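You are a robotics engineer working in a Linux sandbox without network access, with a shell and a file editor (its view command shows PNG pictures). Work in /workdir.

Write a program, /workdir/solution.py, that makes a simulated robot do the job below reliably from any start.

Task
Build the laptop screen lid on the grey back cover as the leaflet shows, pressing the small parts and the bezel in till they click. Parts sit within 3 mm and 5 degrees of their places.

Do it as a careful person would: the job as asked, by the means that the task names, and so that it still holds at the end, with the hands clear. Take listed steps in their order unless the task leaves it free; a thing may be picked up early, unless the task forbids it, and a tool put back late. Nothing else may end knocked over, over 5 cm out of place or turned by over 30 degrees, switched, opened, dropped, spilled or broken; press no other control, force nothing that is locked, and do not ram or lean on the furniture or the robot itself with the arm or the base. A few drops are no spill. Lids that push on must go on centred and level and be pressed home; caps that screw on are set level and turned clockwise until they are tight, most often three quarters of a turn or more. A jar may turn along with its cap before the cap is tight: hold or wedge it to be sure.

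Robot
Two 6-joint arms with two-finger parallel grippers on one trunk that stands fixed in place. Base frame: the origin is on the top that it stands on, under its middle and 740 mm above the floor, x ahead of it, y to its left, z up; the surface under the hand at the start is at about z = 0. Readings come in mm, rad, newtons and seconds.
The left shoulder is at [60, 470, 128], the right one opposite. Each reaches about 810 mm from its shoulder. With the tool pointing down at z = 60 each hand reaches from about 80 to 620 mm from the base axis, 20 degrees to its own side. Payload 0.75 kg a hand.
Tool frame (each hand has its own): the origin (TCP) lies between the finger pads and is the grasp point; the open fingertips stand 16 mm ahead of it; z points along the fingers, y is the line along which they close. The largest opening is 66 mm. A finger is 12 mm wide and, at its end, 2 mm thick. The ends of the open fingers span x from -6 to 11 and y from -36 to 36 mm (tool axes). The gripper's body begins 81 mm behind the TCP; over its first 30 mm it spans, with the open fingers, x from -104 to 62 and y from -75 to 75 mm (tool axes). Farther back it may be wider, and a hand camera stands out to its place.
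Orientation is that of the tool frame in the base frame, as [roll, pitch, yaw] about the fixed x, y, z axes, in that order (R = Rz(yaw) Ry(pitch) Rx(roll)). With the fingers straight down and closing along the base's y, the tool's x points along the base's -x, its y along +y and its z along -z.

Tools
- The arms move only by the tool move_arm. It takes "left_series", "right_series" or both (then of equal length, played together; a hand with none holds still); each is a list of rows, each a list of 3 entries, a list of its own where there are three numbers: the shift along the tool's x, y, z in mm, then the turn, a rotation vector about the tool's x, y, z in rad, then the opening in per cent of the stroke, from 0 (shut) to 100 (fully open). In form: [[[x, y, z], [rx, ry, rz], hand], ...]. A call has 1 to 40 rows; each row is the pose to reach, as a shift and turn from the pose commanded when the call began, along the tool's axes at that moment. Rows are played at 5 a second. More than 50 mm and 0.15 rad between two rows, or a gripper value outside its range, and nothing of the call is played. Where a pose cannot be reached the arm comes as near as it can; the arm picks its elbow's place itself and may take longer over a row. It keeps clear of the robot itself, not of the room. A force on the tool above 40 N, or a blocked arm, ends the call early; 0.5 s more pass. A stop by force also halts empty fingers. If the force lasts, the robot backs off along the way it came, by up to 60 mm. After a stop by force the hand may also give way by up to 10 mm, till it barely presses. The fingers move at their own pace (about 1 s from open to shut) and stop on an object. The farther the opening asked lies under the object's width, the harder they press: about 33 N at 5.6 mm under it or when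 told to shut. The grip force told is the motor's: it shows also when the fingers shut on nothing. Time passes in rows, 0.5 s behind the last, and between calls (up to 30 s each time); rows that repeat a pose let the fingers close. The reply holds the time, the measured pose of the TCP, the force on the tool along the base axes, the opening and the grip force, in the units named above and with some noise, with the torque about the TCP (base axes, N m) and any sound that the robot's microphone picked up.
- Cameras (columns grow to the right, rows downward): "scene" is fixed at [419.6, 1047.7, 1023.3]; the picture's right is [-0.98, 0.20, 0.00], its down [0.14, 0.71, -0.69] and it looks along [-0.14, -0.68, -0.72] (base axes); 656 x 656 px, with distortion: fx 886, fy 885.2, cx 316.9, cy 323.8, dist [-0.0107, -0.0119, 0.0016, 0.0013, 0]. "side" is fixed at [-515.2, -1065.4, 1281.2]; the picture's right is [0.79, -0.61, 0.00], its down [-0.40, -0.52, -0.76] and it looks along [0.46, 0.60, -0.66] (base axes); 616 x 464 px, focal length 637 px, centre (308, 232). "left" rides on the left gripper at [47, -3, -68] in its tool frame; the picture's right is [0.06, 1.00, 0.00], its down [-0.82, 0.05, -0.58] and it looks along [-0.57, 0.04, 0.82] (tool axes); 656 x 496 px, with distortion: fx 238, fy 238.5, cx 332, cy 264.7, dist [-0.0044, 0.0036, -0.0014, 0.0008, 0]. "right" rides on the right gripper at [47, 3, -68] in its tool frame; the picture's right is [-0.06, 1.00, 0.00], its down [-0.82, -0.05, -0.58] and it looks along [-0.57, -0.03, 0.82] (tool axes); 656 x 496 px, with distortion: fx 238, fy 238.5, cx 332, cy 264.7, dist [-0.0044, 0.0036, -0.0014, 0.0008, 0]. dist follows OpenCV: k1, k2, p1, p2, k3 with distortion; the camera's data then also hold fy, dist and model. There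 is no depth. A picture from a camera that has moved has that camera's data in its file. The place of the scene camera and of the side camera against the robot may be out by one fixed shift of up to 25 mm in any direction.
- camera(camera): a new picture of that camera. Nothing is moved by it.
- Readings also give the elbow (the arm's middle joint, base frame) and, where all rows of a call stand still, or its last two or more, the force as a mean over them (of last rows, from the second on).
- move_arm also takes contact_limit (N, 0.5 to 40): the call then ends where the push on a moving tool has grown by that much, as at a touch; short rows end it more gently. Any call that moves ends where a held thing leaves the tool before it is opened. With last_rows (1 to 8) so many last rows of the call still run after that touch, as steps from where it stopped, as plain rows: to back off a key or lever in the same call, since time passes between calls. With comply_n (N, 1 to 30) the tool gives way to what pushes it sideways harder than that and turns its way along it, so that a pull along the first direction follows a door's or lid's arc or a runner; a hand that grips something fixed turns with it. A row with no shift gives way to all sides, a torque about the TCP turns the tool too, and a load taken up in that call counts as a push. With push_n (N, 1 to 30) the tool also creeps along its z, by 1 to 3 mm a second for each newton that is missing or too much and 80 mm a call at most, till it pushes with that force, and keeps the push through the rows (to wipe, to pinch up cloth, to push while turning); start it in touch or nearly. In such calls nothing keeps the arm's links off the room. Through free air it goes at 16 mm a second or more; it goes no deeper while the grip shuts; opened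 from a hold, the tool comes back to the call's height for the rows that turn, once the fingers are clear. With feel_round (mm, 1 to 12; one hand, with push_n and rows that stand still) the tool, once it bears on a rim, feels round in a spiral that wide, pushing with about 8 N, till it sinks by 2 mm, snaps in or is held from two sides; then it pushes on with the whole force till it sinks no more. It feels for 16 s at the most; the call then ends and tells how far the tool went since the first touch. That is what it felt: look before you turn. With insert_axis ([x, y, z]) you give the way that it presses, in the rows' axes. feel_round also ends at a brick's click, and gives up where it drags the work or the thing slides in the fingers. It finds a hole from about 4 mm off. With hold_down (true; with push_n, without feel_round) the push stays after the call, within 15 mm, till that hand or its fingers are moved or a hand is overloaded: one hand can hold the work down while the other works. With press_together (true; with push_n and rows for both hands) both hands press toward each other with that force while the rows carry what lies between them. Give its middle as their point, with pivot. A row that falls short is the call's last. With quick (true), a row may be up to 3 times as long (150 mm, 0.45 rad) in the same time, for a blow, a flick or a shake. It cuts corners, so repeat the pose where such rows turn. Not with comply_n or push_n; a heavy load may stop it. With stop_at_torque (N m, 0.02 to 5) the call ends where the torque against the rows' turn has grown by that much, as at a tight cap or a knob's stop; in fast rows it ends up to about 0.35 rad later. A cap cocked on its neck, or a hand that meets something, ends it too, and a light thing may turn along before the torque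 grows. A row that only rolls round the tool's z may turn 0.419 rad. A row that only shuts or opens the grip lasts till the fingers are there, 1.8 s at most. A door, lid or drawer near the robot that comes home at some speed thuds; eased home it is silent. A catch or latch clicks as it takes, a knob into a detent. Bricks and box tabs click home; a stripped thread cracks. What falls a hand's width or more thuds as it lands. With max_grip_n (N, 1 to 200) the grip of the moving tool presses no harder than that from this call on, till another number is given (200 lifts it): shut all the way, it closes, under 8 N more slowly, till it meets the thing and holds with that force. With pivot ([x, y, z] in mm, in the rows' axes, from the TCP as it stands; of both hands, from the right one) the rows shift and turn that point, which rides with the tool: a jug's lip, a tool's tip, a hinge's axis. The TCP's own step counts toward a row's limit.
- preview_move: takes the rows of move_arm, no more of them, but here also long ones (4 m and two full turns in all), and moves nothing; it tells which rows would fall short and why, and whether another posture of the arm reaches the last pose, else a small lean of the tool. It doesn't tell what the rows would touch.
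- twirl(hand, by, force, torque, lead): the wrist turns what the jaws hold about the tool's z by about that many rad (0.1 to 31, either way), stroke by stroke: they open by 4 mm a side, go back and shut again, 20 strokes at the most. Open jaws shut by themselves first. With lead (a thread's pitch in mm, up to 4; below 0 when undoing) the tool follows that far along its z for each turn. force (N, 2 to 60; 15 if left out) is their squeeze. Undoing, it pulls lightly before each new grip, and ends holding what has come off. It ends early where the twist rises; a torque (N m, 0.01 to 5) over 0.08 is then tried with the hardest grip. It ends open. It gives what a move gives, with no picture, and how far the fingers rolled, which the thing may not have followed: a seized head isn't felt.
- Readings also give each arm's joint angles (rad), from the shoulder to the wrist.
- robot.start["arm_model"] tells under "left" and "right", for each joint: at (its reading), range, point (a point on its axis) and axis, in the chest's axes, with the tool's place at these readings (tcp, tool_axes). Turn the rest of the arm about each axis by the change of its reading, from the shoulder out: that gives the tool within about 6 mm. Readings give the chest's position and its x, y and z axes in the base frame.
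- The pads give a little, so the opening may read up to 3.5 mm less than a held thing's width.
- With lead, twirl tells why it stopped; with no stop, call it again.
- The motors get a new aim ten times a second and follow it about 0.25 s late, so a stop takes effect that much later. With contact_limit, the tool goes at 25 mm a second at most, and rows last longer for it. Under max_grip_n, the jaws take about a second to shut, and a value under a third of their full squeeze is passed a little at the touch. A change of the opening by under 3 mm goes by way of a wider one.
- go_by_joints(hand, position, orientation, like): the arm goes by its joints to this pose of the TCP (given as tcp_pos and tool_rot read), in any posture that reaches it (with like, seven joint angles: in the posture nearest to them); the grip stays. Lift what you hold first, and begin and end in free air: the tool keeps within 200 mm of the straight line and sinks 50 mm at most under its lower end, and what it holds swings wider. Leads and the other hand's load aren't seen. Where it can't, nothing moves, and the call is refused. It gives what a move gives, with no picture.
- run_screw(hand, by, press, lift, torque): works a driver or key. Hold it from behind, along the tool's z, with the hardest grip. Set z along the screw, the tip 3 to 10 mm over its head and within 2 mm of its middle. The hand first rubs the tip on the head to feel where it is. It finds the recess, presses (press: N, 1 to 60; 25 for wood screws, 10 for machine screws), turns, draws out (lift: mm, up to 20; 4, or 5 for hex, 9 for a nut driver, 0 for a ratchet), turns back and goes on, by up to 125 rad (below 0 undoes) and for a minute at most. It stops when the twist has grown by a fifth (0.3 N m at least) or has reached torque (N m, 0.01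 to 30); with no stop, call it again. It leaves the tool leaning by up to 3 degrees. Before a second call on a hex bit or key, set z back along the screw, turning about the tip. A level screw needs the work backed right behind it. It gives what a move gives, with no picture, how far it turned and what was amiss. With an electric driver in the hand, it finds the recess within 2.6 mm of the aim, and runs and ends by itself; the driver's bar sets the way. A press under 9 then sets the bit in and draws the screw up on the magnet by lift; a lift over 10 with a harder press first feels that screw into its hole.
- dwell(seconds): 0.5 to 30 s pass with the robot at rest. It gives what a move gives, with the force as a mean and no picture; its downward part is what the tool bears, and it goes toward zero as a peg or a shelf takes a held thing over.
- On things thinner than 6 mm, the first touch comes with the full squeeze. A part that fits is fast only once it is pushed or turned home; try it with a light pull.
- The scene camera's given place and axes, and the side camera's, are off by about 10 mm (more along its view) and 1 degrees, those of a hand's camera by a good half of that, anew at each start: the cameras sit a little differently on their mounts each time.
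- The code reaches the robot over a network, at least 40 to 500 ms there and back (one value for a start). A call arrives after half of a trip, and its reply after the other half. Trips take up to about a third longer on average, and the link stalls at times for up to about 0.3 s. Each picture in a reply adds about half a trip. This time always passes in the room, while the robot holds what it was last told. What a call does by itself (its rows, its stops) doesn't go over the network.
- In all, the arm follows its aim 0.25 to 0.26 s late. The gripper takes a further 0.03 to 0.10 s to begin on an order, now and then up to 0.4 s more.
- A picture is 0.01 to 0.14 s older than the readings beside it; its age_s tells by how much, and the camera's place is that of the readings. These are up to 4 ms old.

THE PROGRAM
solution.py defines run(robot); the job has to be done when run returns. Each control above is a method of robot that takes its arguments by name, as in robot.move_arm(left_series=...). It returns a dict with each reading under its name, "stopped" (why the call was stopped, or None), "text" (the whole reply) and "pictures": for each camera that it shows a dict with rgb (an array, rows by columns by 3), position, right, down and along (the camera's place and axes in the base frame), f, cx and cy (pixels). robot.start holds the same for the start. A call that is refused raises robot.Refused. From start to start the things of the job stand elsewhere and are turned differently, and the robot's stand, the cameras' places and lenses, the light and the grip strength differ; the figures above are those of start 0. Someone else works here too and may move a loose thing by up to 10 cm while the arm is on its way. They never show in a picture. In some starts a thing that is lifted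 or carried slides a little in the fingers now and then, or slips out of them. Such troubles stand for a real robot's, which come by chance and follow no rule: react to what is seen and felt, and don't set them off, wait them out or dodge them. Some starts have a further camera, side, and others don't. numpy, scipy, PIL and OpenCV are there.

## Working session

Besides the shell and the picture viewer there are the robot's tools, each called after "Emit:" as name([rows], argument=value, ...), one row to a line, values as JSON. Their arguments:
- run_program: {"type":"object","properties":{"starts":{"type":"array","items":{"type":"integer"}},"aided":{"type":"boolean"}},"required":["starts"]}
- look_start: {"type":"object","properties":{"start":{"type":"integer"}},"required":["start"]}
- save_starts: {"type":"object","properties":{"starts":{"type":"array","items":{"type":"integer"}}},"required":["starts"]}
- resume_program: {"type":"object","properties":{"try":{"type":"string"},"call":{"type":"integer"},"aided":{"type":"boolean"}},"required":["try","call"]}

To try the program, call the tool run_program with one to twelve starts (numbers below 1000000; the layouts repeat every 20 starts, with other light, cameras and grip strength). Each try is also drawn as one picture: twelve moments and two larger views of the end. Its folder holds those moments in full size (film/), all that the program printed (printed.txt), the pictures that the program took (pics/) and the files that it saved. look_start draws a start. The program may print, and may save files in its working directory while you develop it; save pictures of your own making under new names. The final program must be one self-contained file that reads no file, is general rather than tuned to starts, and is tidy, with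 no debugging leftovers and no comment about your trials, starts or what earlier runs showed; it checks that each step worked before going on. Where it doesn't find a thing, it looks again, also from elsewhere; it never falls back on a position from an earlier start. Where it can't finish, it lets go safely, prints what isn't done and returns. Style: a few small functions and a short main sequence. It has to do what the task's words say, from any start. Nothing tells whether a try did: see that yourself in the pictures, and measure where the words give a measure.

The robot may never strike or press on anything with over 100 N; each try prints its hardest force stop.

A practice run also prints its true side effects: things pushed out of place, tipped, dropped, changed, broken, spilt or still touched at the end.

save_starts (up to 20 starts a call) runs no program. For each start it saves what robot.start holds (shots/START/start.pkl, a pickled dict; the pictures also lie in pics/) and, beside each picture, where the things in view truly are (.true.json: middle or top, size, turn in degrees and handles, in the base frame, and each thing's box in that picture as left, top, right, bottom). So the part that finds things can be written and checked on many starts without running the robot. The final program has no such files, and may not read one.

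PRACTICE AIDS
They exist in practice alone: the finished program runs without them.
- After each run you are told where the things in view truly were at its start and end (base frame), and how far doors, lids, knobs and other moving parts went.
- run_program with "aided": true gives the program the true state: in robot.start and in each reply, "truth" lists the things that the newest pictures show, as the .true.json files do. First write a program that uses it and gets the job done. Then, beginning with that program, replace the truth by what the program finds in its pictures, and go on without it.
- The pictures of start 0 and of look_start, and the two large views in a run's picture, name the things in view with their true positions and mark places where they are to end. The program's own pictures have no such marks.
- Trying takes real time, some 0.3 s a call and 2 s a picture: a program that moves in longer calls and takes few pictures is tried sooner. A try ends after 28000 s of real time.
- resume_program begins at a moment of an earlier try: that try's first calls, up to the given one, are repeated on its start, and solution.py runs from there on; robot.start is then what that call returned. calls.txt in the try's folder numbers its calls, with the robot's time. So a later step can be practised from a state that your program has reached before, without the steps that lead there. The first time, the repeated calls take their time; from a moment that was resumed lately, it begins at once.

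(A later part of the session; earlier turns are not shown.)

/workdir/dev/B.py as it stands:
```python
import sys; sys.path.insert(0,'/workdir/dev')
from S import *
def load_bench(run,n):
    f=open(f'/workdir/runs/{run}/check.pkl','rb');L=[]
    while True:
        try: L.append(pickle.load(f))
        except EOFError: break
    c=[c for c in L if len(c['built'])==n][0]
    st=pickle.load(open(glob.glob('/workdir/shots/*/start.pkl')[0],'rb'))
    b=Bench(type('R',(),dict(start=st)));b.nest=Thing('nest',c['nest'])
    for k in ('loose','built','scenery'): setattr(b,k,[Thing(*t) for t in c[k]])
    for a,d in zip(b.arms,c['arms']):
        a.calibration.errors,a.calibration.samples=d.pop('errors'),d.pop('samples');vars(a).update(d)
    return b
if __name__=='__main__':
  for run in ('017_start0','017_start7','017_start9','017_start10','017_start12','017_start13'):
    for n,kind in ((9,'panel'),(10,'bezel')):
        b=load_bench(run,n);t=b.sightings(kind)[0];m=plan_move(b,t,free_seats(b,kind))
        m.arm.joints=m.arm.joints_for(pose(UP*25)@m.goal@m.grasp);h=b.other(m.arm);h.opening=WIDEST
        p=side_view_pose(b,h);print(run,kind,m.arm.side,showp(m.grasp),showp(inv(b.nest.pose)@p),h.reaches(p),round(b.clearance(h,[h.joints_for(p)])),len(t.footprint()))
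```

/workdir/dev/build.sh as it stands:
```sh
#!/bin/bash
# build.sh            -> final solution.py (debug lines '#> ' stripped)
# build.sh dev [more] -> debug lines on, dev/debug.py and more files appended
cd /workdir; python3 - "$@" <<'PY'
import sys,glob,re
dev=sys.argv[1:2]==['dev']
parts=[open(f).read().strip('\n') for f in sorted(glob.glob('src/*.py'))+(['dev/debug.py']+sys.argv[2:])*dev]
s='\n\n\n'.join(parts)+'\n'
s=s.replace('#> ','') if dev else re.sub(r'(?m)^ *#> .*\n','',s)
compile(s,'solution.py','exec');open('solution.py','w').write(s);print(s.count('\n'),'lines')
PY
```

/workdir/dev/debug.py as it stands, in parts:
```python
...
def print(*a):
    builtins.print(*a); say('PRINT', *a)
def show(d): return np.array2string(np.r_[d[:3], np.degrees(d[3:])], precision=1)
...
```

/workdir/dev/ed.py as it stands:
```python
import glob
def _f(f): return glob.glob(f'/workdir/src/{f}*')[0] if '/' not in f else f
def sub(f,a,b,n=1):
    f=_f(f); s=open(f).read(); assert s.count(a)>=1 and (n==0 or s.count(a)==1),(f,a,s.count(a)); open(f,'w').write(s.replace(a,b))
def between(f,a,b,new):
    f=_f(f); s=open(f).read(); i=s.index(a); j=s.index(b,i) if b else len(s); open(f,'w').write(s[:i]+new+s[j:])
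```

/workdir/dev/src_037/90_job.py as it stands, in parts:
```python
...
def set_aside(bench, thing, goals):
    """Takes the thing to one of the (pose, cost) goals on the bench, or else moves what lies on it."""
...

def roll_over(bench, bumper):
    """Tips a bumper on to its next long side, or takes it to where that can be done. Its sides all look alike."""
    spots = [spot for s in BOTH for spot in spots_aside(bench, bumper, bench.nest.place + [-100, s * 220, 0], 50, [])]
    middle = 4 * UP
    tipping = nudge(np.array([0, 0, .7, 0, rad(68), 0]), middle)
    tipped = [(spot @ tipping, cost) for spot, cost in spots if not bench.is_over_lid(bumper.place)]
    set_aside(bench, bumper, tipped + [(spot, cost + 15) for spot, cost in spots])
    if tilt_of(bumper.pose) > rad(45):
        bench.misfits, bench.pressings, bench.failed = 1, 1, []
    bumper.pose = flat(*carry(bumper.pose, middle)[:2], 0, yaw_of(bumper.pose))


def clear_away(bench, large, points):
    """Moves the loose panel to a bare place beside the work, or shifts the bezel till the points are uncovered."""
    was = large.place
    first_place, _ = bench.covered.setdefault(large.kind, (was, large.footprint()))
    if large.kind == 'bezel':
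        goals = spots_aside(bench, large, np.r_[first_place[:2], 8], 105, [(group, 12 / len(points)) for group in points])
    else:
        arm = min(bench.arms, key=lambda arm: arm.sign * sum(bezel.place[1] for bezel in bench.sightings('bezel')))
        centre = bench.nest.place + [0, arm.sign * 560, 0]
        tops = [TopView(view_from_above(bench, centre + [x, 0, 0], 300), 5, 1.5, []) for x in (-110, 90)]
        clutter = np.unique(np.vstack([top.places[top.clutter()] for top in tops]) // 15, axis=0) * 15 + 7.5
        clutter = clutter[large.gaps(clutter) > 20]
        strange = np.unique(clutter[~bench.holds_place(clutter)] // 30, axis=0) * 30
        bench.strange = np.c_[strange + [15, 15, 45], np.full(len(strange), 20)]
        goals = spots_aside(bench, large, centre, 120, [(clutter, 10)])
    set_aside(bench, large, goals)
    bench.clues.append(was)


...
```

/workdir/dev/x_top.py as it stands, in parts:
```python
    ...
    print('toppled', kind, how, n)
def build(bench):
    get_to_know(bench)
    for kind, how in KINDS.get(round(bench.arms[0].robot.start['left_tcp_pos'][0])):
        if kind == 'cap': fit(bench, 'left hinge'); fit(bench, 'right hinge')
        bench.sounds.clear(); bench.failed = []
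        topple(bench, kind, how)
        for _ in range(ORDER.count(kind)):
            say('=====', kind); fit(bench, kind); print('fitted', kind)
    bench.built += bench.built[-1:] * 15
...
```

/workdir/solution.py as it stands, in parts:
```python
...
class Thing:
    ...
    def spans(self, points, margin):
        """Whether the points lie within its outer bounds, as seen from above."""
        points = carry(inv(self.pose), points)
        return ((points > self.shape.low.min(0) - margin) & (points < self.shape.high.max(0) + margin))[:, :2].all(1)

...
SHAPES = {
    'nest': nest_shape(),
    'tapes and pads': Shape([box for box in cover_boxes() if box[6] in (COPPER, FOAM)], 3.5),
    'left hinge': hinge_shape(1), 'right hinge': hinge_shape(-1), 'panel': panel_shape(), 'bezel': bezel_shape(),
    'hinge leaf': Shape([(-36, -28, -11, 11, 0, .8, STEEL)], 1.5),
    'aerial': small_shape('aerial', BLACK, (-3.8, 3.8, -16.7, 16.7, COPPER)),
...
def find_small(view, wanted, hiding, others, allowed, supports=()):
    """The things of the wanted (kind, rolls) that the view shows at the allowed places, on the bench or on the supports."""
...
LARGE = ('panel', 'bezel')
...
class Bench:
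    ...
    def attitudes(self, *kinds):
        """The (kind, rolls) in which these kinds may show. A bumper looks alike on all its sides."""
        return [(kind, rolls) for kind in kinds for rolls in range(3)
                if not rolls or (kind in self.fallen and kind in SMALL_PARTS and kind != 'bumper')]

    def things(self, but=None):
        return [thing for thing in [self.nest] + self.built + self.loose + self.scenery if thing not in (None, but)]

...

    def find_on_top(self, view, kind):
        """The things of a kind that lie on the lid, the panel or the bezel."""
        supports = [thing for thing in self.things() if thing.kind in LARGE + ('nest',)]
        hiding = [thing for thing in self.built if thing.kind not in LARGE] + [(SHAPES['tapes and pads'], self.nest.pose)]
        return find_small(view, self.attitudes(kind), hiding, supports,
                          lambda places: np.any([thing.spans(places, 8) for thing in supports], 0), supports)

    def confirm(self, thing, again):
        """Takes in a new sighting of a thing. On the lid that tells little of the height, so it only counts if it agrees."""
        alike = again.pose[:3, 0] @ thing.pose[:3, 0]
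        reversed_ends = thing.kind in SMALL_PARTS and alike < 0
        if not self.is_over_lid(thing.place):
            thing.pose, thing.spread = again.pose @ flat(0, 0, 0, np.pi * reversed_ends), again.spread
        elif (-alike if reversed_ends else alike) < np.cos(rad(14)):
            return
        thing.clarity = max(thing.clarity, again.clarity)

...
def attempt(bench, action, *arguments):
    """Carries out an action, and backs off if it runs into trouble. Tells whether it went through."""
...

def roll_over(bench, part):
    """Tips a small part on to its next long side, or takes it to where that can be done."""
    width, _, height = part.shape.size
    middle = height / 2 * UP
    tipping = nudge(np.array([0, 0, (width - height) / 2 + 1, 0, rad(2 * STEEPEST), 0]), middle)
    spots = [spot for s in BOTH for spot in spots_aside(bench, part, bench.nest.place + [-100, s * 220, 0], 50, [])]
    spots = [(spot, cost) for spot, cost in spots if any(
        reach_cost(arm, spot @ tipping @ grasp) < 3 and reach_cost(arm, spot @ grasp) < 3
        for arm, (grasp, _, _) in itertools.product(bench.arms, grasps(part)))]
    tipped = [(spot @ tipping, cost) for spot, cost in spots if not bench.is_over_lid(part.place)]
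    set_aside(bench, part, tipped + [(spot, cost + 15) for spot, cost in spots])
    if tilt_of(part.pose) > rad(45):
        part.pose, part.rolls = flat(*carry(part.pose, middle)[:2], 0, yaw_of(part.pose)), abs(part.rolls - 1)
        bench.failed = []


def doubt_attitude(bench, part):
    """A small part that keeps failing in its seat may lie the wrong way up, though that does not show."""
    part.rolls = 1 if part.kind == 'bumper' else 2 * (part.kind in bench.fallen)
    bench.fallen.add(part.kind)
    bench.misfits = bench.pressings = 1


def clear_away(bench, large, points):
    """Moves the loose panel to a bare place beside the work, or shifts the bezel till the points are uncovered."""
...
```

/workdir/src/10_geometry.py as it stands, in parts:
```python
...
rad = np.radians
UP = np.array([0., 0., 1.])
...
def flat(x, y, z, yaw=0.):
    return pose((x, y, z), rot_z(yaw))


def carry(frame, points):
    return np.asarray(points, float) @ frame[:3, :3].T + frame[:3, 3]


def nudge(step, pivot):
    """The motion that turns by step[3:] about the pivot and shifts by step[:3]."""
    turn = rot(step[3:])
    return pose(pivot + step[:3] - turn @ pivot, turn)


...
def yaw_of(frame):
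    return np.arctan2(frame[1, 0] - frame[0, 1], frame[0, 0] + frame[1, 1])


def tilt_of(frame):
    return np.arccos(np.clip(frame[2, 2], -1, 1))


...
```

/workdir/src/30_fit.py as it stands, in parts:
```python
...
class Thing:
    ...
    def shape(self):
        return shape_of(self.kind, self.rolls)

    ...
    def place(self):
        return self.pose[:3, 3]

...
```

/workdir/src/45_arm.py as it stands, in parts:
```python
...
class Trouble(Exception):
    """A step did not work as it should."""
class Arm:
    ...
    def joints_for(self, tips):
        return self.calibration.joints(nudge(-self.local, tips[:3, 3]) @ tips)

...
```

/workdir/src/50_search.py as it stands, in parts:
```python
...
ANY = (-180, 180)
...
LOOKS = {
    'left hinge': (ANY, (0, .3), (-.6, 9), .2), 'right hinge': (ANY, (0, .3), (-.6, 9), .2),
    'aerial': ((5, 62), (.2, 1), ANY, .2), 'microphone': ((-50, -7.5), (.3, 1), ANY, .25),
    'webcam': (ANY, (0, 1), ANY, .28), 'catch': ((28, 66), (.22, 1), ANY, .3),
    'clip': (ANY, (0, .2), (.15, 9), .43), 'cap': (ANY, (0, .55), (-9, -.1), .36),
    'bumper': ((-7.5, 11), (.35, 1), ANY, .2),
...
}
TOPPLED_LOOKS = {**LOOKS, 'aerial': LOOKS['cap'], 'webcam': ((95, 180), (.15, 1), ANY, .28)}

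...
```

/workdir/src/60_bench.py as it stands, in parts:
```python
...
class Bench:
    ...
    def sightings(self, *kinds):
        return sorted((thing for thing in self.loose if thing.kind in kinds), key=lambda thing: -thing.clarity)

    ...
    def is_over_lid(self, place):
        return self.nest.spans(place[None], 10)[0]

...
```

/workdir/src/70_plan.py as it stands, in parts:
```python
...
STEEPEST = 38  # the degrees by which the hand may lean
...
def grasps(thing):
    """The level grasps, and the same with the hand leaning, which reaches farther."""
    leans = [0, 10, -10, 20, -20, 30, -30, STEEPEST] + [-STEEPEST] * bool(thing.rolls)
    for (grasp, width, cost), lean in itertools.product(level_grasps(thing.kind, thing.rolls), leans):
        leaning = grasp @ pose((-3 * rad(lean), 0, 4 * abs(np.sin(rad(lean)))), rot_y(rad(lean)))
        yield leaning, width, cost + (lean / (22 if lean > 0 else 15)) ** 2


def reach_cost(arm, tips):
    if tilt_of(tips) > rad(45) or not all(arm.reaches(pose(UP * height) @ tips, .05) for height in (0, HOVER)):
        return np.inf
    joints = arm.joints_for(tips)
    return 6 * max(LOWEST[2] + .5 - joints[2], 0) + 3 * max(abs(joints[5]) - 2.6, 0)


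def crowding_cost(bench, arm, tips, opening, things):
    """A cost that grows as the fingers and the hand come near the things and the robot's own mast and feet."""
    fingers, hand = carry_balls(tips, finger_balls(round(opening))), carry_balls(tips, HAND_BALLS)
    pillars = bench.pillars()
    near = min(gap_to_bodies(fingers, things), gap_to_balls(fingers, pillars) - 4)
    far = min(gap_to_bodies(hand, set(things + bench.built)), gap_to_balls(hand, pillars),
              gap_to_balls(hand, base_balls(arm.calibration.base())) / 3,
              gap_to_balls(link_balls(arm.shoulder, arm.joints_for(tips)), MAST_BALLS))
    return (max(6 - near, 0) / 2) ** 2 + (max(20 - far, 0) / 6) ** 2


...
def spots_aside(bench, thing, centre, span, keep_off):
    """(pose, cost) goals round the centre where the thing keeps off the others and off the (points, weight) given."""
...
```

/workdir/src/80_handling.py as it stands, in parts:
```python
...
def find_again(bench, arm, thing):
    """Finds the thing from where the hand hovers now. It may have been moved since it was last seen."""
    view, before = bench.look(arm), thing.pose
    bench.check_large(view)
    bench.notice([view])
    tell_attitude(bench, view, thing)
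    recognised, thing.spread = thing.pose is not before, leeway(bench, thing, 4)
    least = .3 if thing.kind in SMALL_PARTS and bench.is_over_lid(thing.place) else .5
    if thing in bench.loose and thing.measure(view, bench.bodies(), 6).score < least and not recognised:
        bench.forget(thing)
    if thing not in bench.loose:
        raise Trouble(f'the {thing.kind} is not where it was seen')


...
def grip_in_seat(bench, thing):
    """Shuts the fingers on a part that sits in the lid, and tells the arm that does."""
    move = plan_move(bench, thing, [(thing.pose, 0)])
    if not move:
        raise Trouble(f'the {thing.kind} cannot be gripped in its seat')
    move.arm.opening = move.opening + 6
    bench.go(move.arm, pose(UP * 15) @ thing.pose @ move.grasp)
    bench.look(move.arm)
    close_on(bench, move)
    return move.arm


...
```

```bash
cd /workdir && python3 - <<'E'
import sys;sys.path.insert(0,'dev')
from ed import *
between('90','def roll_over(','def clear_away(','''def roll_over(bench, part):
    """Tips a small part on to its next long side, or takes it to where that can be done."""
    width, _, height = part.shape.size
    middle = height / 2 * UP
    tipping = nudge(np.array([0, 0, (width - height) / 2 + 1, 0, rad(2 * STEEPEST), 0]), middle)
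    spots = [(spot, cost + tipping_cost(bench, part, spot, tipping))
             for s in BOTH for spot, cost in spots_aside(bench, part, bench.nest.place + [-100, s * 220, 0], 50, [])]
    goals = [(spot, cost + 15) for spot, cost in spots]
    if not bench.is_over_lid(part.place) and tipping_cost(bench, part, part.pose, tipping) < min(cost for _, cost in spots) + 8:
        goals += [(spot @ tipping, cost) for spot, cost in spots]
    set_aside(bench, part, goals)
    if tilt_of(part.pose) > rad(45):
        part.pose, part.rolls = flat(*carry(part.pose, middle)[:2], 0, yaw_of(part.pose)), abs(part.rolls - 1)
        bench.failed = []


def doubt_attitude(bench, part):
    """A small part that keeps failing in its seat may lie the wrong way up, though that does not show."""
    part.rolls = 1 if part.kind == 'bumper' else 2 * (part.kind in bench.fallen)
    bench.fallen.add(part.kind)
    bench.misfits, bench.pressings, bench.failed = 1, 1, []


''')
sub('70','def crowding_cost(','''def tipping_cost(bench, part, spot, tipping):
    """How hard it is to tip the part on that spot. A folded arm would bring the leaning hand against itself."""
    return min(sum(reach_cost(arm, tips) + 25 * max(arm.joints_for(tips)[2] - 2.3, 0)
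                   for tips in (spot @ grasp, spot @ tipping @ grasp))
               for arm, (grasp, _, _) in itertools.product(bench.arms, grasps(part)) if tilt_of(tipping @ grasp) < rad(45))


def crowding_cost(''')
sub('90','''    if not move:
        raise Trouble(f'the {thing.kind} cannot be set aside')''','''    if not move:
        thing.clarity *= .75
        raise Trouble(f'the {thing.kind} cannot be set aside')''')
sub('80',"bench.is_over_lid(thing.place) else .5\n","bench.is_over_lid(thing.place) else .4 if thing.rolls else .5\n")
sub('50',"TOPPLED_LOOKS = {**LOOKS, 'aerial': LOOKS['cap'], 'webcam': ((95, 180), (.15, 1), ANY, .28)}",
"TOPPLED_LOOKS = {**LOOKS, 'aerial': (*LOOKS['cap'][:3], .4), 'clip': (*LOOKS['clip'][:3], .5),\n                 'webcam': ((95, 180), (.15, 1), ANY, .28)}")
E
f(){ awk '/PRINT fitted/{p=1} p' runs/039_start$1/out.txt | grep -E "== move|PRINT|ATTITUDE|^\S+ \S+ loose" | python3 -c "
import sys,re
last=None
for l in sys.stdin:
    if ' loose ' in l:
        s=' '.join(re.findall(r'$2 \S+ [\d.~-]+',l))
        if s!=last: print(l.split()[0],'L',s.replace('$2 ','')[:110])
        last=s
    else: print(re.sub(r'\s+',' ',l).replace(' 0. 0. ',' ')[:110])
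"; }; f 8 aerial | head -30; cd dev; python3 - <<'E'
from B import *
for s in (201,207,210,212,214,215,216,217,218,219):
    b=load_bench(f'036_start{s}',3 if s%2 else 12);t=b.sightings('cap')[0];t.rolls=2;t0=time.time()
    tipping = nudge(np.array([0, 0, 3.5, 0, rad(76), 0]), 4*UP)
    spots = [(spot, cost + tipping_cost(b, t, spot, tipping)) for s in BOTH for spot, cost in spots_aside(b, t, b.nest.place + [-100, s * 220, 0], 50, [])]
    print(s,[round(min(c for p,c in spots if (p[1,3]-b.nest.place[1])*q>0),1) for q in BOTH],round(time.time()-t0,1),end='; ')
E
```

```text
[135 347s] PRINT fitted aerial 
[135 347s] == move aerial right 14.9 grasp [ 2.6 90. ] from [ 360. -150.6 0.1 -0. -0. 88.3] to [450.4 -83.8 9.
[138 L 3,-155 1.5~118 99,120 1.3~36 -94,-225 1.3~1 -47,415 1.1~138 15,154 1.0~100
[138 359s] == move aerial right 30.1 grasp [ 2.6 90. ] from [ 358.8 -147. 0.2 -0. 0.1 88.4] to [ 239.1 -182.7 
[140 L 2,-151 1.5~119 99,120 1.3~36 -94,-225 1.3~1 -47,415 1.1~138 15,154 1.0~100 49,-159 1.0~156
[144 371s] PRINT the fingers met something over the aerial 
[145 373s] == move aerial right 16.1 grasp [ 2.6 -90. ] from [ 359.7 -150.8 0.2 0. -0. 87.8] to [450.4 -83.8 9
[147 L 3,-155 1.5~117 99,120 1.3~35 -94,-225 1.3~1 -47,415 1.1~138 15,154 1.0~100 83,-159 1.0~187 49,-159 1.0~156
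[147 380s] == move aerial right 31.3 grasp [ 2.6 -90. ] from [ 359. -151. 0.3 88.4] to [ 239.1 -182.7 0. 88.5]
[149 L 2,-155 1.5~117 99,120 1.3~35 -94,-225 1.3~1 -47,415 1.1~138 49,-159 1.1~156 15,154 1.0~100 83,-159 1.0~187
[153 392s] PRINT the fingers met something over the aerial 
[154 394s] == move aerial left 19.8 grasp [-0. -2. 5.1 -0. 38. 90. ] from [463.3 121.5 5.8 -0.2] to [450.4 -83
[157 L 1,-155 1.5~116 99,120 1.3~35 -94,-225 1.3~1 -47,415 1.1~138 49,-159 1.1~156 15,154 1.0~100 83,-159 1.0~187
[157 401s] == move aerial left 28.3 grasp [ 2.6 -90. ] from [464.7 126. 5.8 -0.1 0. -1.5] to [239.1 223.9 0. -
[159 L 1,-155 1.5~116 100,125 1.3~40 -94,-225 1.3~1 -47,415 1.1~138 49,-159 1.1~156 15,154 1.0~100 83,-159 1.0~187
[171 426s] PRINT the aerial is not in the fingers as it should be 
[177 L 1,-155 1.5~116 -94,-225 1.3~1 -47,415 1.1~138 49,-159 1.1~156 15,154 1.0~100 83,-159 1.0~187
[179 L 1,-155 1.5~116 -94,-225 1.3~1 101,-16 1.1~101 -47,415 1.1~138 49,-159 1.1~156 15,154 1.0~100 83,-159 1.0~187
[181 L 1,-155 1.5~116 -94,-225 1.3~1 36,-137 1.1~156 101,-16 1.1~101 -47,415 1.1~138 49,-159 1.1~156 15,154 1.0~100 8
[181 446s] == move aerial right 3.0 grasp [0. 0. 2.6 0. ] from [ 261.1 -218.9 -0.1 -0. -0. 117.6] to [450.4 -8
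[184 457s] ATTITUDE aerial 0 [0.43, 0.59, 0.44] 
[184 457s] == move aerial right 11.0 grasp [ 2. -0. 5.1 0. 38. 180. ] from [ 257.8 -214.7 0.1 -0. -0. 118.1] t
[186 L 1,-155 1.5~116 -98,-220 1.3~1 36,-137 1.1~156 101,-16 1.1~101 -47,415 1.1~138 49,-159 1.1~156 15,154 1.0~100 8
[186 467s] ATTITUDE aerial 1 [0.55, 0.73, 0.68] 
[199 492s] == move aerial right 14.9 grasp [ 2.6 90. ] from [ 358.3 -151. 0.4 -0. 0.1 88.5] to [450.4 -83.8 9.
[201 L 1,-155 1.5~116 -95,-223 1.3~1 49,-159 1.1~156 36,-137 1.1~156 101,-16 1.1~101 -47,415 1.1~138 15,154 1.0~100 8
[201 500s] == move aerial right 30.2 grasp [ 2.6 90. ] from [ 359.9 -147. 0.3 -0. 0.2 88.2] to [ 233.5 -182.7 
[203 L 3,-151 1.5~120 -95,-223 1.3~1 49,-159 1.1~156 36,-137 1.1~156 101,-16 1.1~101 -47,415 1.1~138 15,154 1.0~100 8
[207 512s] PRINT the fingers met something over the aerial 
[208 514s] == move aerial right 16.1 grasp [ 2.6 -90. ] from [ 359.6 -146.6 0.4 -0. 0.2 86.5] to [450.4 -83.8 
201 [np.float64(0.1), np.float64(1.1)] 2.0; 207 [np.float64(0.1), np.float64(0.6)] 2.0; 210 [np.float64(1.2), np.float64(0.0)] 1.3; 212 [np.float64(0.2), np.float64(0.1)] 1.3; 214 [np.float64(0.1), np.float64(2.7)] 0.9; 215 [np.float64(0.5), np.float64(3.4)] 0.8; 216 [np.float64(2.0), np.float64(0.3)] 0.8; 217 [np.float64(2.3), np.float64(0.2)] 0.8; 218 [np.float64(0.1), np.float64(0.3)] 1.0; 219 [np.float64(1.0), np.float64(0.4)] 2.0; 
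```

```bash
cd /workdir && python3 - <<'E'
import sys;sys.path.insert(0,'dev')
from ed import *
between('60','    def find_on_top(','    def confirm(','''    def find_on_top(self, view, kind):
        """The things of a kind that lie on the lid, the panel or the bezel."""
        supports = [thing for thing in self.things() if thing.kind in LARGE + ('nest',)]
        hiding = [thing for thing in self.built if thing.kind not in LARGE] + [(SHAPES['tapes and pads'], self.nest.pose)]
        wanted = self.attitudes(kind) if self.searches else [(kind, 0)]  # the lid's ribs look like toppled parts
        return find_small(view, wanted, hiding, supports,
                          lambda places: np.any([thing.spans(places, 8) for thing in supports], 0), supports)

''')
between('/workdir/dev/x_top.py','def build(bench):',None,'''_fit = fit
def fit(bench, kind):
    how = KINDS.get(round(bench.arms[0].robot.start['left_tcp_pos'][0]), {}).pop(kind, None)
    if how:
        bench.sounds.clear(); bench.failed = []; bench.searches = 0
        attempt(bench, topple, kind, how)
    _fit(bench, kind)
KINDS = {341: {'cap': 1}, 340: {'microphone': 'drop', 'bumper': 1}, 326: {'clip': 1}, 287: {'catch': 'drop', 'cap': 'drop'}, 374: {'aerial': 1}, 411: {'webcam': 'drop', 'bumper': 'drop'},
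         313: {'cap': 2}, 279: {'cap': 'drop'}, 345: {'clip': 'drop'}, 344: {'aerial': 'drop'}}
''')
E
./dev/build.sh dev dev/x_top.py; python3 -m pyflakes solution.py 2>/dev/null | grep -i undefined
```

```text
2223 lines
```

Emit:
run_program(starts=[1,3,5,7,8,9,10,11,14,18], aided=true)

```text
start 1: the program ran to its end; ended at 1386 s after 727 calls; force stops 0; side effects: none; picture: runs/040_start1/film.png
truly, at the start (base frame, mm): new display panel middle [312.0, 199.0, 26.0], turned 104.0 degrees; left lid hinge middle [518.0, 51.0, 5.0], turned -180.0 degrees; hinge cap middle [90.0, 27.0, 4.0], turned -48.0 degrees; copper aerial middle [182.0, -108.0, 3.0], turned -94.0 degrees; white wire clip middle [201.0, -33.0, 3.0], turned 65.0 degrees; right lid hinge middle [396.0, -496.0, 5.0], turned -178.0 degrees; hinge cap middle [109.0, -193.0, 4.0], turned 139.0 degrees; copper aerial middle [524.0, -282.0, 3.0], turned -80.0 degrees; white wire clip middle [142.0, 61.0, 3.0], turned -39.0 degrees; green webcam board middle [486.0, 215.0, 3.0], turned 42.0 degrees; pink microphone middle [150.0, -342.0, 3.0], turned 122.0 degrees; gold lid catch middle [195.0, -198.0, 3.0], turned -16.0 degrees; new black bezel middle [378.0, -415.0, 17.0], turned 0.0 degrees; red bumper middle [392.0, 425.0, 4.0], turned 2.0 degrees; red bumper middle [424.0, -386.0, 4.0], turned 148.0 degrees; grey back cover middle [363.0, -50.0, 11.0], turned -90.0 degrees
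truly, at the end (base frame, mm): new display panel middle [366.0, -49.0, 23.0], turned -89.0 degrees; left lid hinge middle [307.0, 66.0, 14.0], turned -89.0 degrees; hinge cap middle [251.0, 61.0, 16.0], turned -89.0 degrees; copper aerial middle [453.0, 36.0, 12.0], turned -90.0 degrees; white wire clip middle [273.0, 5.0, 12.0], turned 90.0 degrees; right lid hinge middle [310.0, -166.0, 14.0], turned -89.0 degrees; hinge cap middle [254.0, -163.0, 16.0], turned -89.0 degrees; copper aerial middle [455.0, -134.0, 12.0], turned -89.0 degrees; white wire clip middle [274.0, -105.0, 12.0], turned -89.0 degrees; green webcam board middle [454.0, -49.0, 12.0], turned -90.0 degrees; gold lid catch middle [455.0, -95.0, 12.0], turned 91.0 degrees; new black bezel middle [363.0, -50.0, 14.0], turned -89.0 degrees; red bumper middle [451.0, 77.0, 18.0], turned 91.0 degrees; red bumper middle [454.0, -175.0, 18.0], turned 90.0 degrees; drive caddy middle [388.0, 750.0, 43.0], turned -90.0 degrees; blue air duct middle [411.0, 750.0, 27.0], turned -90.0 degrees
toppled cap 1 1

start 3: the program ran to its end; ended at 1678 s after 936 calls; force stops 2, the hardest at 40 N; side effects: none; picture: runs/040_start3/film.png
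truly, at the start (base frame, mm): new display panel middle [152.0, 114.0, 15.0], turned -85.0 degrees; left lid hinge middle [518.0, 0.0, 5.0], turned -180.0 degrees; hinge cap middle [456.0, 103.0, 4.0], turned 6.0 degrees; copper aerial middle [288.0, 143.0, 3.0], turned 151.0 degrees; white wire clip middle [332.0, 112.0, 3.0], turned 129.0 degrees; right lid hinge middle [518.0, -200.0, 5.0], turned 0.0 degrees; hinge cap middle [188.0, -98.0, 4.0], turned -7.0 degrees; copper aerial middle [385.0, -459.0, 3.0], turned -127.0 degrees; white wire clip middle [516.0, -307.0, 3.0], turned -41.0 degrees; pink microphone middle [284.0, -307.0, 3.0], turned 148.0 degrees; gold lid catch middle [188.0, -285.0, 3.0], turned 40.0 degrees; new black bezel middle [378.0, -465.0, 17.0], turned 0.0 degrees; red bumper middle [375.0, 114.0, 4.0], turned -65.0 degrees; red bumper middle [149.0, -168.0, 4.0], turned 156.0 degrees; grey back cover middle [363.0, -100.0, 11.0], turned -90.0 degrees; screen lid leaflet middle [649.0, -100.0, 133.0], turned -90.0 degrees
truly, at the end (base frame, mm): new display panel middle [366.0, -100.0, 23.0], turned -91.0 degrees; left lid hinge middle [310.0, 16.0, 14.0], turned -91.0 degrees; hinge cap middle [251.0, -211.0, 16.0], turned -91.0 degrees; right lid hinge middle [307.0, -215.0, 14.0], turned -90.0 degrees; hinge cap middle [254.0, 13.0, 16.0], turned -91.0 degrees; copper aerial middle [453.0, -186.0, 12.0], turned 89.0 degrees; white wire clip middle [275.0, -44.0, 12.0], turned -91.0 degrees; pink microphone middle [455.0, -55.0, 12.0], turned -89.0 degrees; new black bezel middle [363.0, -100.0, 14.0], turned -90.0 degrees; red bumper middle [454.0, 25.0, 18.0], turned 90.0 degrees; red bumper middle [452.0, -227.0, 18.0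], turned 90.0 degrees; red brace middle [388.0, 700.0, 52.0], turned -90.0 degrees; drive caddy middle [388.0, 700.0, 43.0], turned -90.0 degrees; blue air duct middle [411.0, 700.0, 27.0], turned -90.0 degrees; open computer case middle [388.0, 700.0, 32.0], turned -90.0 degrees; thumb nut middle [388.0, 768.0, 63.0], turned -90.0 degrees
toppled microphone drop 1
the clip is not where it was seen
the panel could not be lined up
the panel could not be lined up
the left arm was stopped: stopped in row 5 (left hand): the force on the tool passed its limit at 40 N (the readings are from after the stop); the commanded pose is now the measured one
the left arm was stopped: stopped in row 5 (left hand): the force on the tool passed its limit at 40 N (the readings are from after the stop); the commanded pose is now the measured one
the right arm was stopped: stopped in row 40 (right hand): the held thing left the tool; the commanded pose is now the measured one
toppled bumper 1 1
the bumper did not click

start 5: the program ran to its end; ended at 1126 s after 566 calls; force stops 0; side effects: none; picture: runs/040_start5/film.png
truly, at the start (base frame, mm): new display panel middle [360.0, 388.0, 22.0], turned 171.0 degrees; left lid hinge middle [468.0, 51.0, 5.0], turned -180.0 degrees; hinge cap middle [134.0, 17.0, 4.0], turned 146.0 degrees; copper aerial middle [192.0, 222.0, 3.0], turned -72.0 degrees; white wire clip middle [170.0, -171.0, 3.0], turned 33.0 degrees; right lid hinge middle [523.0, -368.0, 5.0], turned -97.0 degrees; hinge cap middle [233.0, -249.0, 4.0], turned 41.0 degrees; copper aerial middle [182.0, -270.0, 3.0], turned 77.0 degrees; white wire clip middle [351.0, -264.0, 3.0], turned 142.0 degrees; green webcam board middle [263.0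, 179.0, 3.0], turned -43.0 degrees; pink microphone middle [335.0, -365.0, 3.0], turned -87.0 degrees; gold lid catch middle [460.0, -194.0, 3.0], turned 77.0 degrees; new black bezel middle [328.0, -415.0, 17.0], turned 0.0 degrees; red bumper middle [86.0, -17.0, 4.0], turned -33.0 degrees; red bumper middle [419.0, -274.0, 4.0], turned 73.0 degrees; grey back cover middle [313.0, -50.0, 11.0], turned -90.0 degrees
truly, at the end (base frame, mm): new display panel middle [316.0, -50.0, 23.0], turned -90.0 degrees; left lid hinge middle [259.0, 65.0, 14.0], turned -90.0 degrees; hinge cap middle [203.0, 61.0, 16.0], turned 91.0 degrees; copper aerial middle [405.0, 35.0, 12.0], turned 90.0 degrees; right lid hinge middle [259.0, -167.0, 14.0], turned -91.0 degrees; hinge cap middle [203.0, -162.0, 16.0], turned -89.0 degrees; copper aerial middle [405.0, -135.0, 12.0], turned -90.0 degrees; white wire clip middle [225.0, -106.0, 12.0], turned 90.0 degrees; green webcam board middle [405.0, -50.0, 12.0], turned 90.0 degrees; pink microphone middle [405.0, -4.0, 12.0], turned 90.0 degrees; new black bezel middle [314.0, -50.0, 14.0], turned -90.0 degrees; red bumper middle [404.0, 75.0, 18.0], turned 91.0 degrees; red bumper middle [403.0, -177.0, 18.0], turned -90.0 degrees; thumb nut middle [338.0, 682.0, 63.0], turned -90.0 degrees; red brace middle [338.0, 750.0, 52.0], turned -90.0 degrees; drive caddy middle [338.0, 750.0, 43.0], turned -90.0 degrees
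toppled clip 1 1
the right arm was stopped: stopped in row 11 (right hand): the held thing left the tool; the commanded pose is now the measured one

start 7: the program ran to its end; ended at 1308 s after 699 calls; force stops 0; side effects: none; picture: runs/040_start7/film.png
truly, at the start (base frame, mm): new display panel middle [319.0, -16.0, 25.0], turned -19.0 degrees; left lid hinge middle [518.0, 51.0, 5.0], turned -180.0 degrees; hinge cap middle [432.0, 149.0, 4.0], turned 154.0 degrees; copper aerial middle [382.0, 161.0, 3.0], turned 157.0 degrees; white wire clip middle [544.0, 233.0, 3.0], turned 124.0 degrees; right lid hinge middle [518.0, -150.0, 5.0], turned 0.0 degrees; hinge cap middle [251.0, -279.0, 4.0], turned -150.0 degrees; copper aerial middle [340.0, -255.0, 3.0], turned -74.0 degrees; white wire clip middle [332.0, -356.0, 3.0], turned 18.0 degrees; green webcam board middle [239.0, 148.0, 3.0], turned -14.0 degrees; pink microphone middle [334.0, -471.0, 3.0], turned 24.0 degrees; gold lid catch middle [407.0, -279.0, 3.0], turned -148.0 degrees; new black bezel middle [378.0, -415.0, 17.0], turned 0.0 degrees; red bumper middle [390.0, -400.0, 4.0], turned -38.0 degrees; grey back cover middle [363.0, -50.0, 11.0], turned -90.0 degrees; screen lid leaflet middle [649.0, -50.0, 133.0], turned -90.0 degrees
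truly, at the end (base frame, mm): new display panel middle [367.0, -49.0, 23.0], turned -90.0 degrees; left lid hinge middle [308.0, 66.0, 14.0], turned -89.0 degrees; hinge cap middle [252.0, 61.0, 16.0], turned 90.0 degrees; white wire clip middle [274.0, 5.0, 12.0], turned -89.0 degrees; right lid hinge middle [309.0, -166.0, 14.0], turned -89.0 degrees; hinge cap middle [253.0, -163.0, 16.0], turned 90.0 degrees; copper aerial middle [455.0, -134.0, 12.0], turned -90.0 degrees; white wire clip middle [274.0, -105.0, 12.0], turned -90.0 degrees; green webcam board middle [454.0, -49.0, 12.0], turned -89.0 degrees; pink microphone middle [454.0, -3.0, 12.0], turned 90.0 degrees; gold lid catch middle [455.0, -95.0, 12.0], turned 90.0 degrees; new black bezel middle [363.0, -50.0, 14.0], turned -89.0 degrees; red bumper middle [452.0, 77.0, 18.0], turned -90.0 degrees; red bumper middle [454.0, -175.0, 18.0], turned -89.0 degrees; blue air duct middle [411.0, 750.0, 27.0], turned -90.0 degrees; open computer case middle [388.0, 750.0, 32.0], turned -90.0 degrees
toppled catch drop 1
toppled cap drop 1
the cap does not go into its seat

start 8: the program ran to its end; ended at 1384 s after 735 calls; force stops 0; side effects: none; picture: runs/040_start8/film.png
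truly, at the start (base frame, mm): new display panel middle [403.0, 396.0, 20.0], turned -85.0 degrees; left lid hinge middle [518.0, 100.0, 5.0], turned -180.0 degrees; hinge cap middle [428.0, 211.0, 4.0], turned -112.0 degrees; copper aerial middle [176.0, 267.0, 3.0], turned 13.0 degrees; white wire clip middle [147.0, 35.0, 3.0], turned -123.0 degrees; right lid hinge middle [518.0, -100.0, 5.0], turned 0.0 degrees; hinge cap middle [345.0, -335.0, 4.0], turned -149.0 degrees; copper aerial middle [119.0, -175.0, 3.0], turned 160.0 degrees; white wire clip middle [341.0, -246.0, 3.0], turned -93.0 degrees; green webcam board middle [212.0, 47.0, 3.0], turned 95.0 degrees; pink microphone middle [396.0, -256.0, 3.0], turned 174.0 degrees; gold lid catch middle [424.0, -201.0, 3.0], turned 154.0 degrees; new black bezel middle [377.0, -382.0, 14.0], turned -2.0 degrees; red bumper middle [276.0, 211.0, 4.0], turned -148.0 degrees; red bumper middle [305.0, -187.0, 4.0], turned 164.0 degrees; grey back cover middle [363.0, 0.0, 11.0], turned -90.0 degrees
truly, at the end (base frame, mm): new display panel middle [367.0, 0.0, 23.0], turned -90.0 degrees; left lid hinge middle [309.0, 116.0, 14.0], turned -90.0 degrees; hinge cap middle [253.0, 112.0, 16.0], turned 90.0 degrees; copper aerial middle [454.0, 86.0, 12.0], turned 90.0 degrees; white wire clip middle [274.0, 55.0, 12.0], turned -90.0 degrees; right lid hinge middle [309.0, -116.0, 14.0], turned -90.0 degrees; hinge cap middle [253.0, -112.0, 16.0], turned 91.0 degrees; copper aerial middle [455.0, -84.0, 12.0], turned 90.0 degrees; white wire clip middle [275.0, -55.0, 12.0], turned 90.0 degrees; green webcam board middle [455.0, 1.0, 12.0], turned 90.0 degrees; pink microphone middle [454.0, 47.0, 12.0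], turned -90.0 degrees; new black bezel middle [363.0, 0.0, 14.0], turned -90.0 degrees; red bumper middle [453.0, 126.0, 18.0], turned 90.0 degrees; red bumper middle [453.0, -126.0, 18.0], turned 90.0 degrees; thumb nut middle [388.0, 732.0, 63.0], turned -90.0 degrees; red brace middle [388.0, 800.0, 52.0], turned -90.0 degrees
toppled aerial 1 1
the bumper is not where it was seen
the bumper did not click
the bumper did not click

start 9: the program ran to its end; ended at 1635 s after 829 calls; force stops 0; side effects: none; picture: runs/040_start9/film.png
truly, at the start (base frame, mm): new display panel middle [235.0, 320.0, 21.0], turned -5.0 degrees; left lid hinge middle [518.0, 100.0, 5.0], turned -180.0 degrees; hinge cap middle [188.0, -125.0, 4.0], turned -58.0 degrees; copper aerial middle [491.0, 257.0, 3.0], turned -73.0 degrees; white wire clip middle [408.0, 277.0, 3.0], turned 135.0 degrees; right lid hinge middle [281.0, -189.0, 5.0], turned -90.0 degrees; hinge cap middle [204.0, 31.0, 4.0], turned 168.0 degrees; copper aerial middle [518.0, -322.0, 3.0], turned 67.0 degrees; white wire clip middle [515.0, -236.0, 3.0], turned 88.0 degrees; green webcam board middle [192.0, 136.0, 3.0], turned 17.0 degrees; pink microphone middle [155.0, -169.0, 3.0], turned 89.0 degrees; gold lid catch middle [423.0, -192.0, 3.0], turned -79.0 degrees; new black bezel middle [342.0, -389.0, 14.0], turned 1.0 degrees; red bumper middle [200.0, -56.0, 4.0], turned 165.0 degrees; grey back cover middle [363.0, 0.0, 11.0], turned -90.0 degrees; screen lid leaflet middle [649.0, 0.0, 133.0], turned -90.0 degrees
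truly, at the end (base frame, mm): new display panel middle [367.0, 0.0, 23.0], turned -90.0 degrees; left lid hinge middle [309.0, 115.0, 14.0], turned -90.0 degrees; hinge cap middle [253.0, -113.0, 16.0], turned -90.0 degrees; copper aerial middle [455.0, 84.0, 12.0], turned -90.0 degrees; right lid hinge middle [309.0, -116.0, 14.0], turned -89.0 degrees; hinge cap middle [253.0, 111.0, 16.0], turned 90.0 degrees; copper aerial middle [455.0, -86.0, 12.0], turned -90.0 degrees; green webcam board middle [455.0, -1.0, 12.0], turned 90.0 degrees; new black bezel middle [364.0, -1.0, 14.0], turned -90.0 degrees; red bumper middle [454.0, 125.0, 18.0], turned -90.0 degrees; red bumper middle [453.0, -127.0, 18.0], turned 90.0 degrees; thumb nut middle [388.0, 732.0, 63.0], turned -90.0 degrees; red brace middle [388.0, 800.0, 52.0], turned -90.0 degrees; drive caddy middle [388.0, 800.0, 43.0], turned -90.0 degrees; blue air duct middle [411.0, 800.0, 27.0], turned -90.0 degrees; open computer case middle [388.0, 800.0, 32.0], turned -90.0 degrees
toppled webcam drop 1
toppled bumper drop 1
the bumper did not click
the bumper stands proud of its seat
the bumper did not click

start 10: the program ran to its end; ended at 1300 s after 656 calls; force stops 0; side effects: none; picture: runs/040_start10/film.png
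truly, at the start (base frame, mm): new display panel middle [321.0, 162.0, 26.0], turned 127.0 degrees; left lid hinge middle [518.0, 151.0, 5.0], turned -180.0 degrees; hinge cap middle [169.0, 69.0, 4.0], turned 61.0 degrees; copper aerial middle [156.0, 181.0, 3.0], turned 165.0 degrees; white wire clip middle [528.0, 368.0, 3.0], turned 163.0 degrees; right lid hinge middle [518.0, -50.0, 5.0], turned 0.0 degrees; hinge cap middle [146.0, 7.0, 4.0], turned -10.0 degrees; copper aerial middle [416.0, -272.0, 3.0], turned 137.0 degrees; white wire clip middle [211.0, 88.0, 3.0], turned -135.0 degrees; green webcam board middle [188.0, 282.0, 3.0], turned 178.0 degrees; pink microphone middle [296.0, -145.0, 3.0], turned -104.0 degrees; gold lid catch middle [206.0, -129.0, 3.0], turned -169.0 degrees; new black bezel middle [378.0, -315.0, 17.0], turned 0.0 degrees; red bumper middle [83.0, 91.0, 4.0], turned -104.0 degrees; red bumper middle [180.0, -98.0, 4.0], turned -66.0 degrees; grey back cover middle [363.0, 50.0, 11.0], turned -90.0 degrees
truly, at the end (base frame, mm): new display panel middle [366.0, 51.0, 23.0], turned -91.0 degrees; left lid hinge middle [309.0, 166.0, 14.0], turned -90.0 degrees; hinge cap middle [253.0, 163.0, 16.0], turned 89.0 degrees; copper aerial middle [455.0, 135.0, 12.0], turned 90.0 degrees; right lid hinge middle [308.0, -65.0, 14.0], turned -90.0 degrees; hinge cap middle [252.0, -61.0, 16.0], turned -90.0 degrees; copper aerial middle [454.0, -35.0, 12.0], turned -91.0 degrees; green webcam board middle [454.0, 50.0, 12.0], turned 90.0 degrees; new black bezel middle [363.0, 50.0, 14.0], turned -91.0 degrees; red bumper middle [454.0, 176.0, 18.0], turned 90.0 degrees; red bumper middle [452.0, -76.0, 18.0], turned 89.0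 degrees; thumb nut middle [388.0, 782.0, 63.0], turned -90.0 degrees; red brace middle [388.0, 850.0, 52.0], turned -90.0 degrees; drive caddy middle [388.0, 850.0, 43.0], turned -90.0 degrees; blue air duct middle [410.0, 850.0, 27.0], turned -90.0 degrees; open computer case middle [388.0, 850.0, 32.0], turned -90.0 degrees
the cap is not where it was seen
toppled cap 2 2
the cap does not go into its seat

start 11: the program ran to its end; ended at 2017 s after 1051 calls; force stops 0; side effects: none; picture: runs/040_start11/film.png
truly, at the start (base frame, mm): new display panel middle [330.0, 192.0, 26.0], turned -43.0 degrees; left lid hinge middle [468.0, 150.0, 5.0], turned -180.0 degrees; hinge cap middle [93.0, 39.0, 4.0], turned -150.0 degrees; copper aerial middle [315.0, 337.0, 3.0], turned -50.0 degrees; right lid hinge middle [468.0, -50.0, 5.0], turned 0.0 degrees; hinge cap middle [303.0, -155.0, 4.0], turned -122.0 degrees; copper aerial middle [441.0, -215.0, 3.0], turned -119.0 degrees; white wire clip middle [264.0, -179.0, 3.0], turned -46.0 degrees; green webcam board middle [80.0, 182.0, 3.0], turned -20.0 degrees; pink microphone middle [412.0, -158.0, 3.0], turned 12.0 degrees; gold lid catch middle [117.0, -213.0, 3.0], turned -79.0 degrees; new black bezel middle [328.0, -315.0, 17.0], turned 0.0 degrees; red bumper middle [147.0, -50.0, 4.0], turned 107.0 degrees; red bumper middle [202.0, -194.0, 4.0], turned 80.0 degrees; grey back cover middle [313.0, 50.0, 11.0], turned -90.0 degrees; screen lid leaflet middle [601.0, 33.0, 133.0], turned -90.0 degrees
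truly, at the end (base frame, mm): new display panel middle [316.0, 50.0, 23.0], turned -90.0 degrees; left lid hinge middle [259.0, 165.0, 14.0], turned -90.0 degrees; hinge cap middle [235.0, -160.0, 4.0], turned 91.0 degrees; copper aerial middle [405.0, 134.0, 12.0], turned -90.0 degrees; right lid hinge middle [259.0, -66.0, 14.0], turned -90.0 degrees; hinge cap middle [203.0, -62.0, 16.0], turned 90.0 degrees; copper aerial middle [405.0, -36.0, 12.0], turned 89.0 degrees; white wire clip middle [224.0, -5.0, 12.0], turned -90.0 degrees; green webcam board middle [405.0, 49.0, 12.0], turned -90.0 degrees; pink microphone middle [405.0, 95.0, 12.0], turned 90.0 degrees; new black bezel middle [314.0, 49.0, 14.0], turned -90.0 degrees; red bumper middle [147.0, -50.0, 4.0], turned 107.0 degrees; red bumper middle [202.0, -194.0, 4.0], turned 80.0 degrees
the fingers did not get down beside the aerial
toppled cap drop 1
the cap does not go into its seat
the cap is not where it was seen
the cap is not where it was seen
the fingers met something over the cap
the fingers met something over the cap
the fingers met something over the cap
the fingers met something over the cap
the cap is not where it was seen
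the cap is not where it was seen
the cap is not in the fingers as it should be
the cap is not where it was seen
the cap is not where it was seen
the fingers met something over the cap
the fingers met something over the cap
the cap could not be fitted
not fitted: cap, bumper, bumper

start 14: the program ran to its end; ended at 1146 s after 612 calls; force stops 0; side effects: none; picture: runs/040_start14/film.png
truly, at the start (base frame, mm): new display panel middle [364.0, -11.0, 27.0], turned 46.0 degrees; left lid hinge middle [518.0, 1.0, 5.0], turned -180.0 degrees; hinge cap middle [183.0, 148.0, 4.0], turned -40.0 degrees; copper aerial middle [417.0, 309.0, 3.0], turned 74.0 degrees; white wire clip middle [210.0, 44.0, 3.0], turned -75.0 degrees; right lid hinge middle [518.0, -200.0, 5.0], turned 0.0 degrees; hinge cap middle [184.0, -109.0, 4.0], turned -81.0 degrees; copper aerial middle [181.0, -221.0, 3.0], turned -104.0 degrees; white wire clip middle [449.0, -312.0, 3.0], turned -107.0 degrees; green webcam board middle [141.0, 48.0, 3.0], turned 59.0 degrees; pink microphone middle [213.0, -269.0, 3.0], turned 35.0 degrees; gold lid catch middle [380.0, -317.0, 3.0], turned -86.0 degrees; new black bezel middle [378.0, -465.0, 17.0], turned 0.0 degrees; red bumper middle [364.0, 237.0, 4.0], turned 117.0 degrees; red bumper middle [553.0, -371.0, 4.0], turned -143.0 degrees; grey back cover middle [363.0, -100.0, 11.0], turned -90.0 degrees
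truly, at the end (base frame, mm): new display panel middle [367.0, -100.0, 23.0], turned -90.0 degrees; left lid hinge middle [309.0, 16.0, 14.0], turned -90.0 degrees; hinge cap middle [253.0, -212.0, 16.0], turned -90.0 degrees; copper aerial middle [455.0, -15.0, 12.0], turned -91.0 degrees; white wire clip middle [274.0, -45.0, 12.0], turned -90.0 degrees; right lid hinge middle [309.0, -215.0, 14.0], turned -90.0 degrees; hinge cap middle [253.0, 12.0, 16.0], turned -90.0 degrees; copper aerial middle [455.0, -185.0, 12.0], turned 90.0 degrees; green webcam board middle [455.0, -100.0, 12.0], turned -90.0 degrees; pink microphone middle [455.0, -54.0, 12.0], turned -90.0 degrees; new black bezel middle [363.0, -100.0, 14.0], turned -90.0 degrees; red bumper middle [453.0, 26.0, 18.0], turned 90.0 degrees; red bumper middle [454.0, -226.0, 18.0], turned 90.0 degrees; thumb nut middle [388.0, 632.0, 63.0], turned -90.0 degrees; red brace middle [388.0, 700.0, 52.0], turned -90.0 degrees; drive caddy middle [388.0, 700.0, 43.0], turned -90.0 degrees
toppled clip drop 1

start 18: the program ran to its end; ended at 1624 s after 733 calls; force stops 0; side effects: none; picture: runs/040_start18/film.png
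truly, at the start (base frame, mm): new display panel middle [355.0, 74.0, 26.0], turned 15.0 degrees; left lid hinge middle [518.0, 101.0, 5.0], turned -180.0 degrees; hinge cap middle [303.0, 224.0, 4.0], turned 166.0 degrees; copper aerial middle [104.0, -15.0, 3.0], turned -134.0 degrees; white wire clip middle [107.0, 34.0, 3.0], turned -28.0 degrees; right lid hinge middle [455.0, -225.0, 5.0], turned -85.0 degrees; hinge cap middle [249.0, -235.0, 4.0], turned -14.0 degrees; copper aerial middle [347.0, -191.0, 3.0], turned 122.0 degrees; white wire clip middle [391.0, -347.0, 3.0], turned 17.0 degrees; green webcam board middle [428.0, 234.0, 3.0], turned 169.0 degrees; pink microphone middle [226.0, -67.0, 3.0], turned -33.0 degrees; gold lid catch middle [500.0, -330.0, 3.0], turned 25.0 degrees; new black bezel middle [378.0, -365.0, 17.0], turned 0.0 degrees; red bumper middle [174.0, 173.0, 4.0], turned 42.0 degrees; red bumper middle [197.0, -131.0, 4.0], turned 90.0 degrees; grey back cover middle [363.0, 0.0, 11.0], turned -90.0 degrees
truly, at the end (base frame, mm): new display panel middle [378.0, 599.0, 11.0], turned 0.0 degrees; left lid hinge middle [309.0, 115.0, 14.0], turned -90.0 degrees; hinge cap middle [303.0, 224.0, 4.0], turned 166.0 degrees; copper aerial middle [455.0, 84.0, 12.0], turned 90.0 degrees; white wire clip middle [107.0, 34.0, 3.0], turned -28.0 degrees; right lid hinge middle [309.0, -116.0, 14.0], turned -90.0 degrees; hinge cap middle [249.0, -235.0, 4.0], turned -14.0 degrees; copper aerial middle [455.0, -85.0, 12.0], turned -90.0 degrees; white wire clip middle [391.0, -347.0, 3.0], turned 17.0 degrees; green webcam board middle [428.0, 234.0, 3.0], turned 169.0 degrees; pink microphone middle [226.0, -67.0, 3.0],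 turned -33.0 degrees; gold lid catch middle [500.0, -330.0, 3.0], turned 25.0 degrees; new black bezel middle [378.0, -365.0, 17.0], turned 0.0 degrees; red bumper middle [174.0, 173.0, 4.0], turned 42.0 degrees; red bumper middle [197.0, -131.0, 4.0], turned 90.0 degrees; thumb nut middle [388.0, 732.0, 63.0], turned -90.0 degrees
toppled aerial drop 1
the aerial did not click
the aerial did not click
the aerial is not where it was seen
the aerial is not where it was seen
the aerial is not where it was seen
the aerial is not where it was seen
the aerial could not be fitted
not fitted: aerial, microphone, webcam, catch, clip, clip, panel, bezel, cap, cap, bumper, bumper
```

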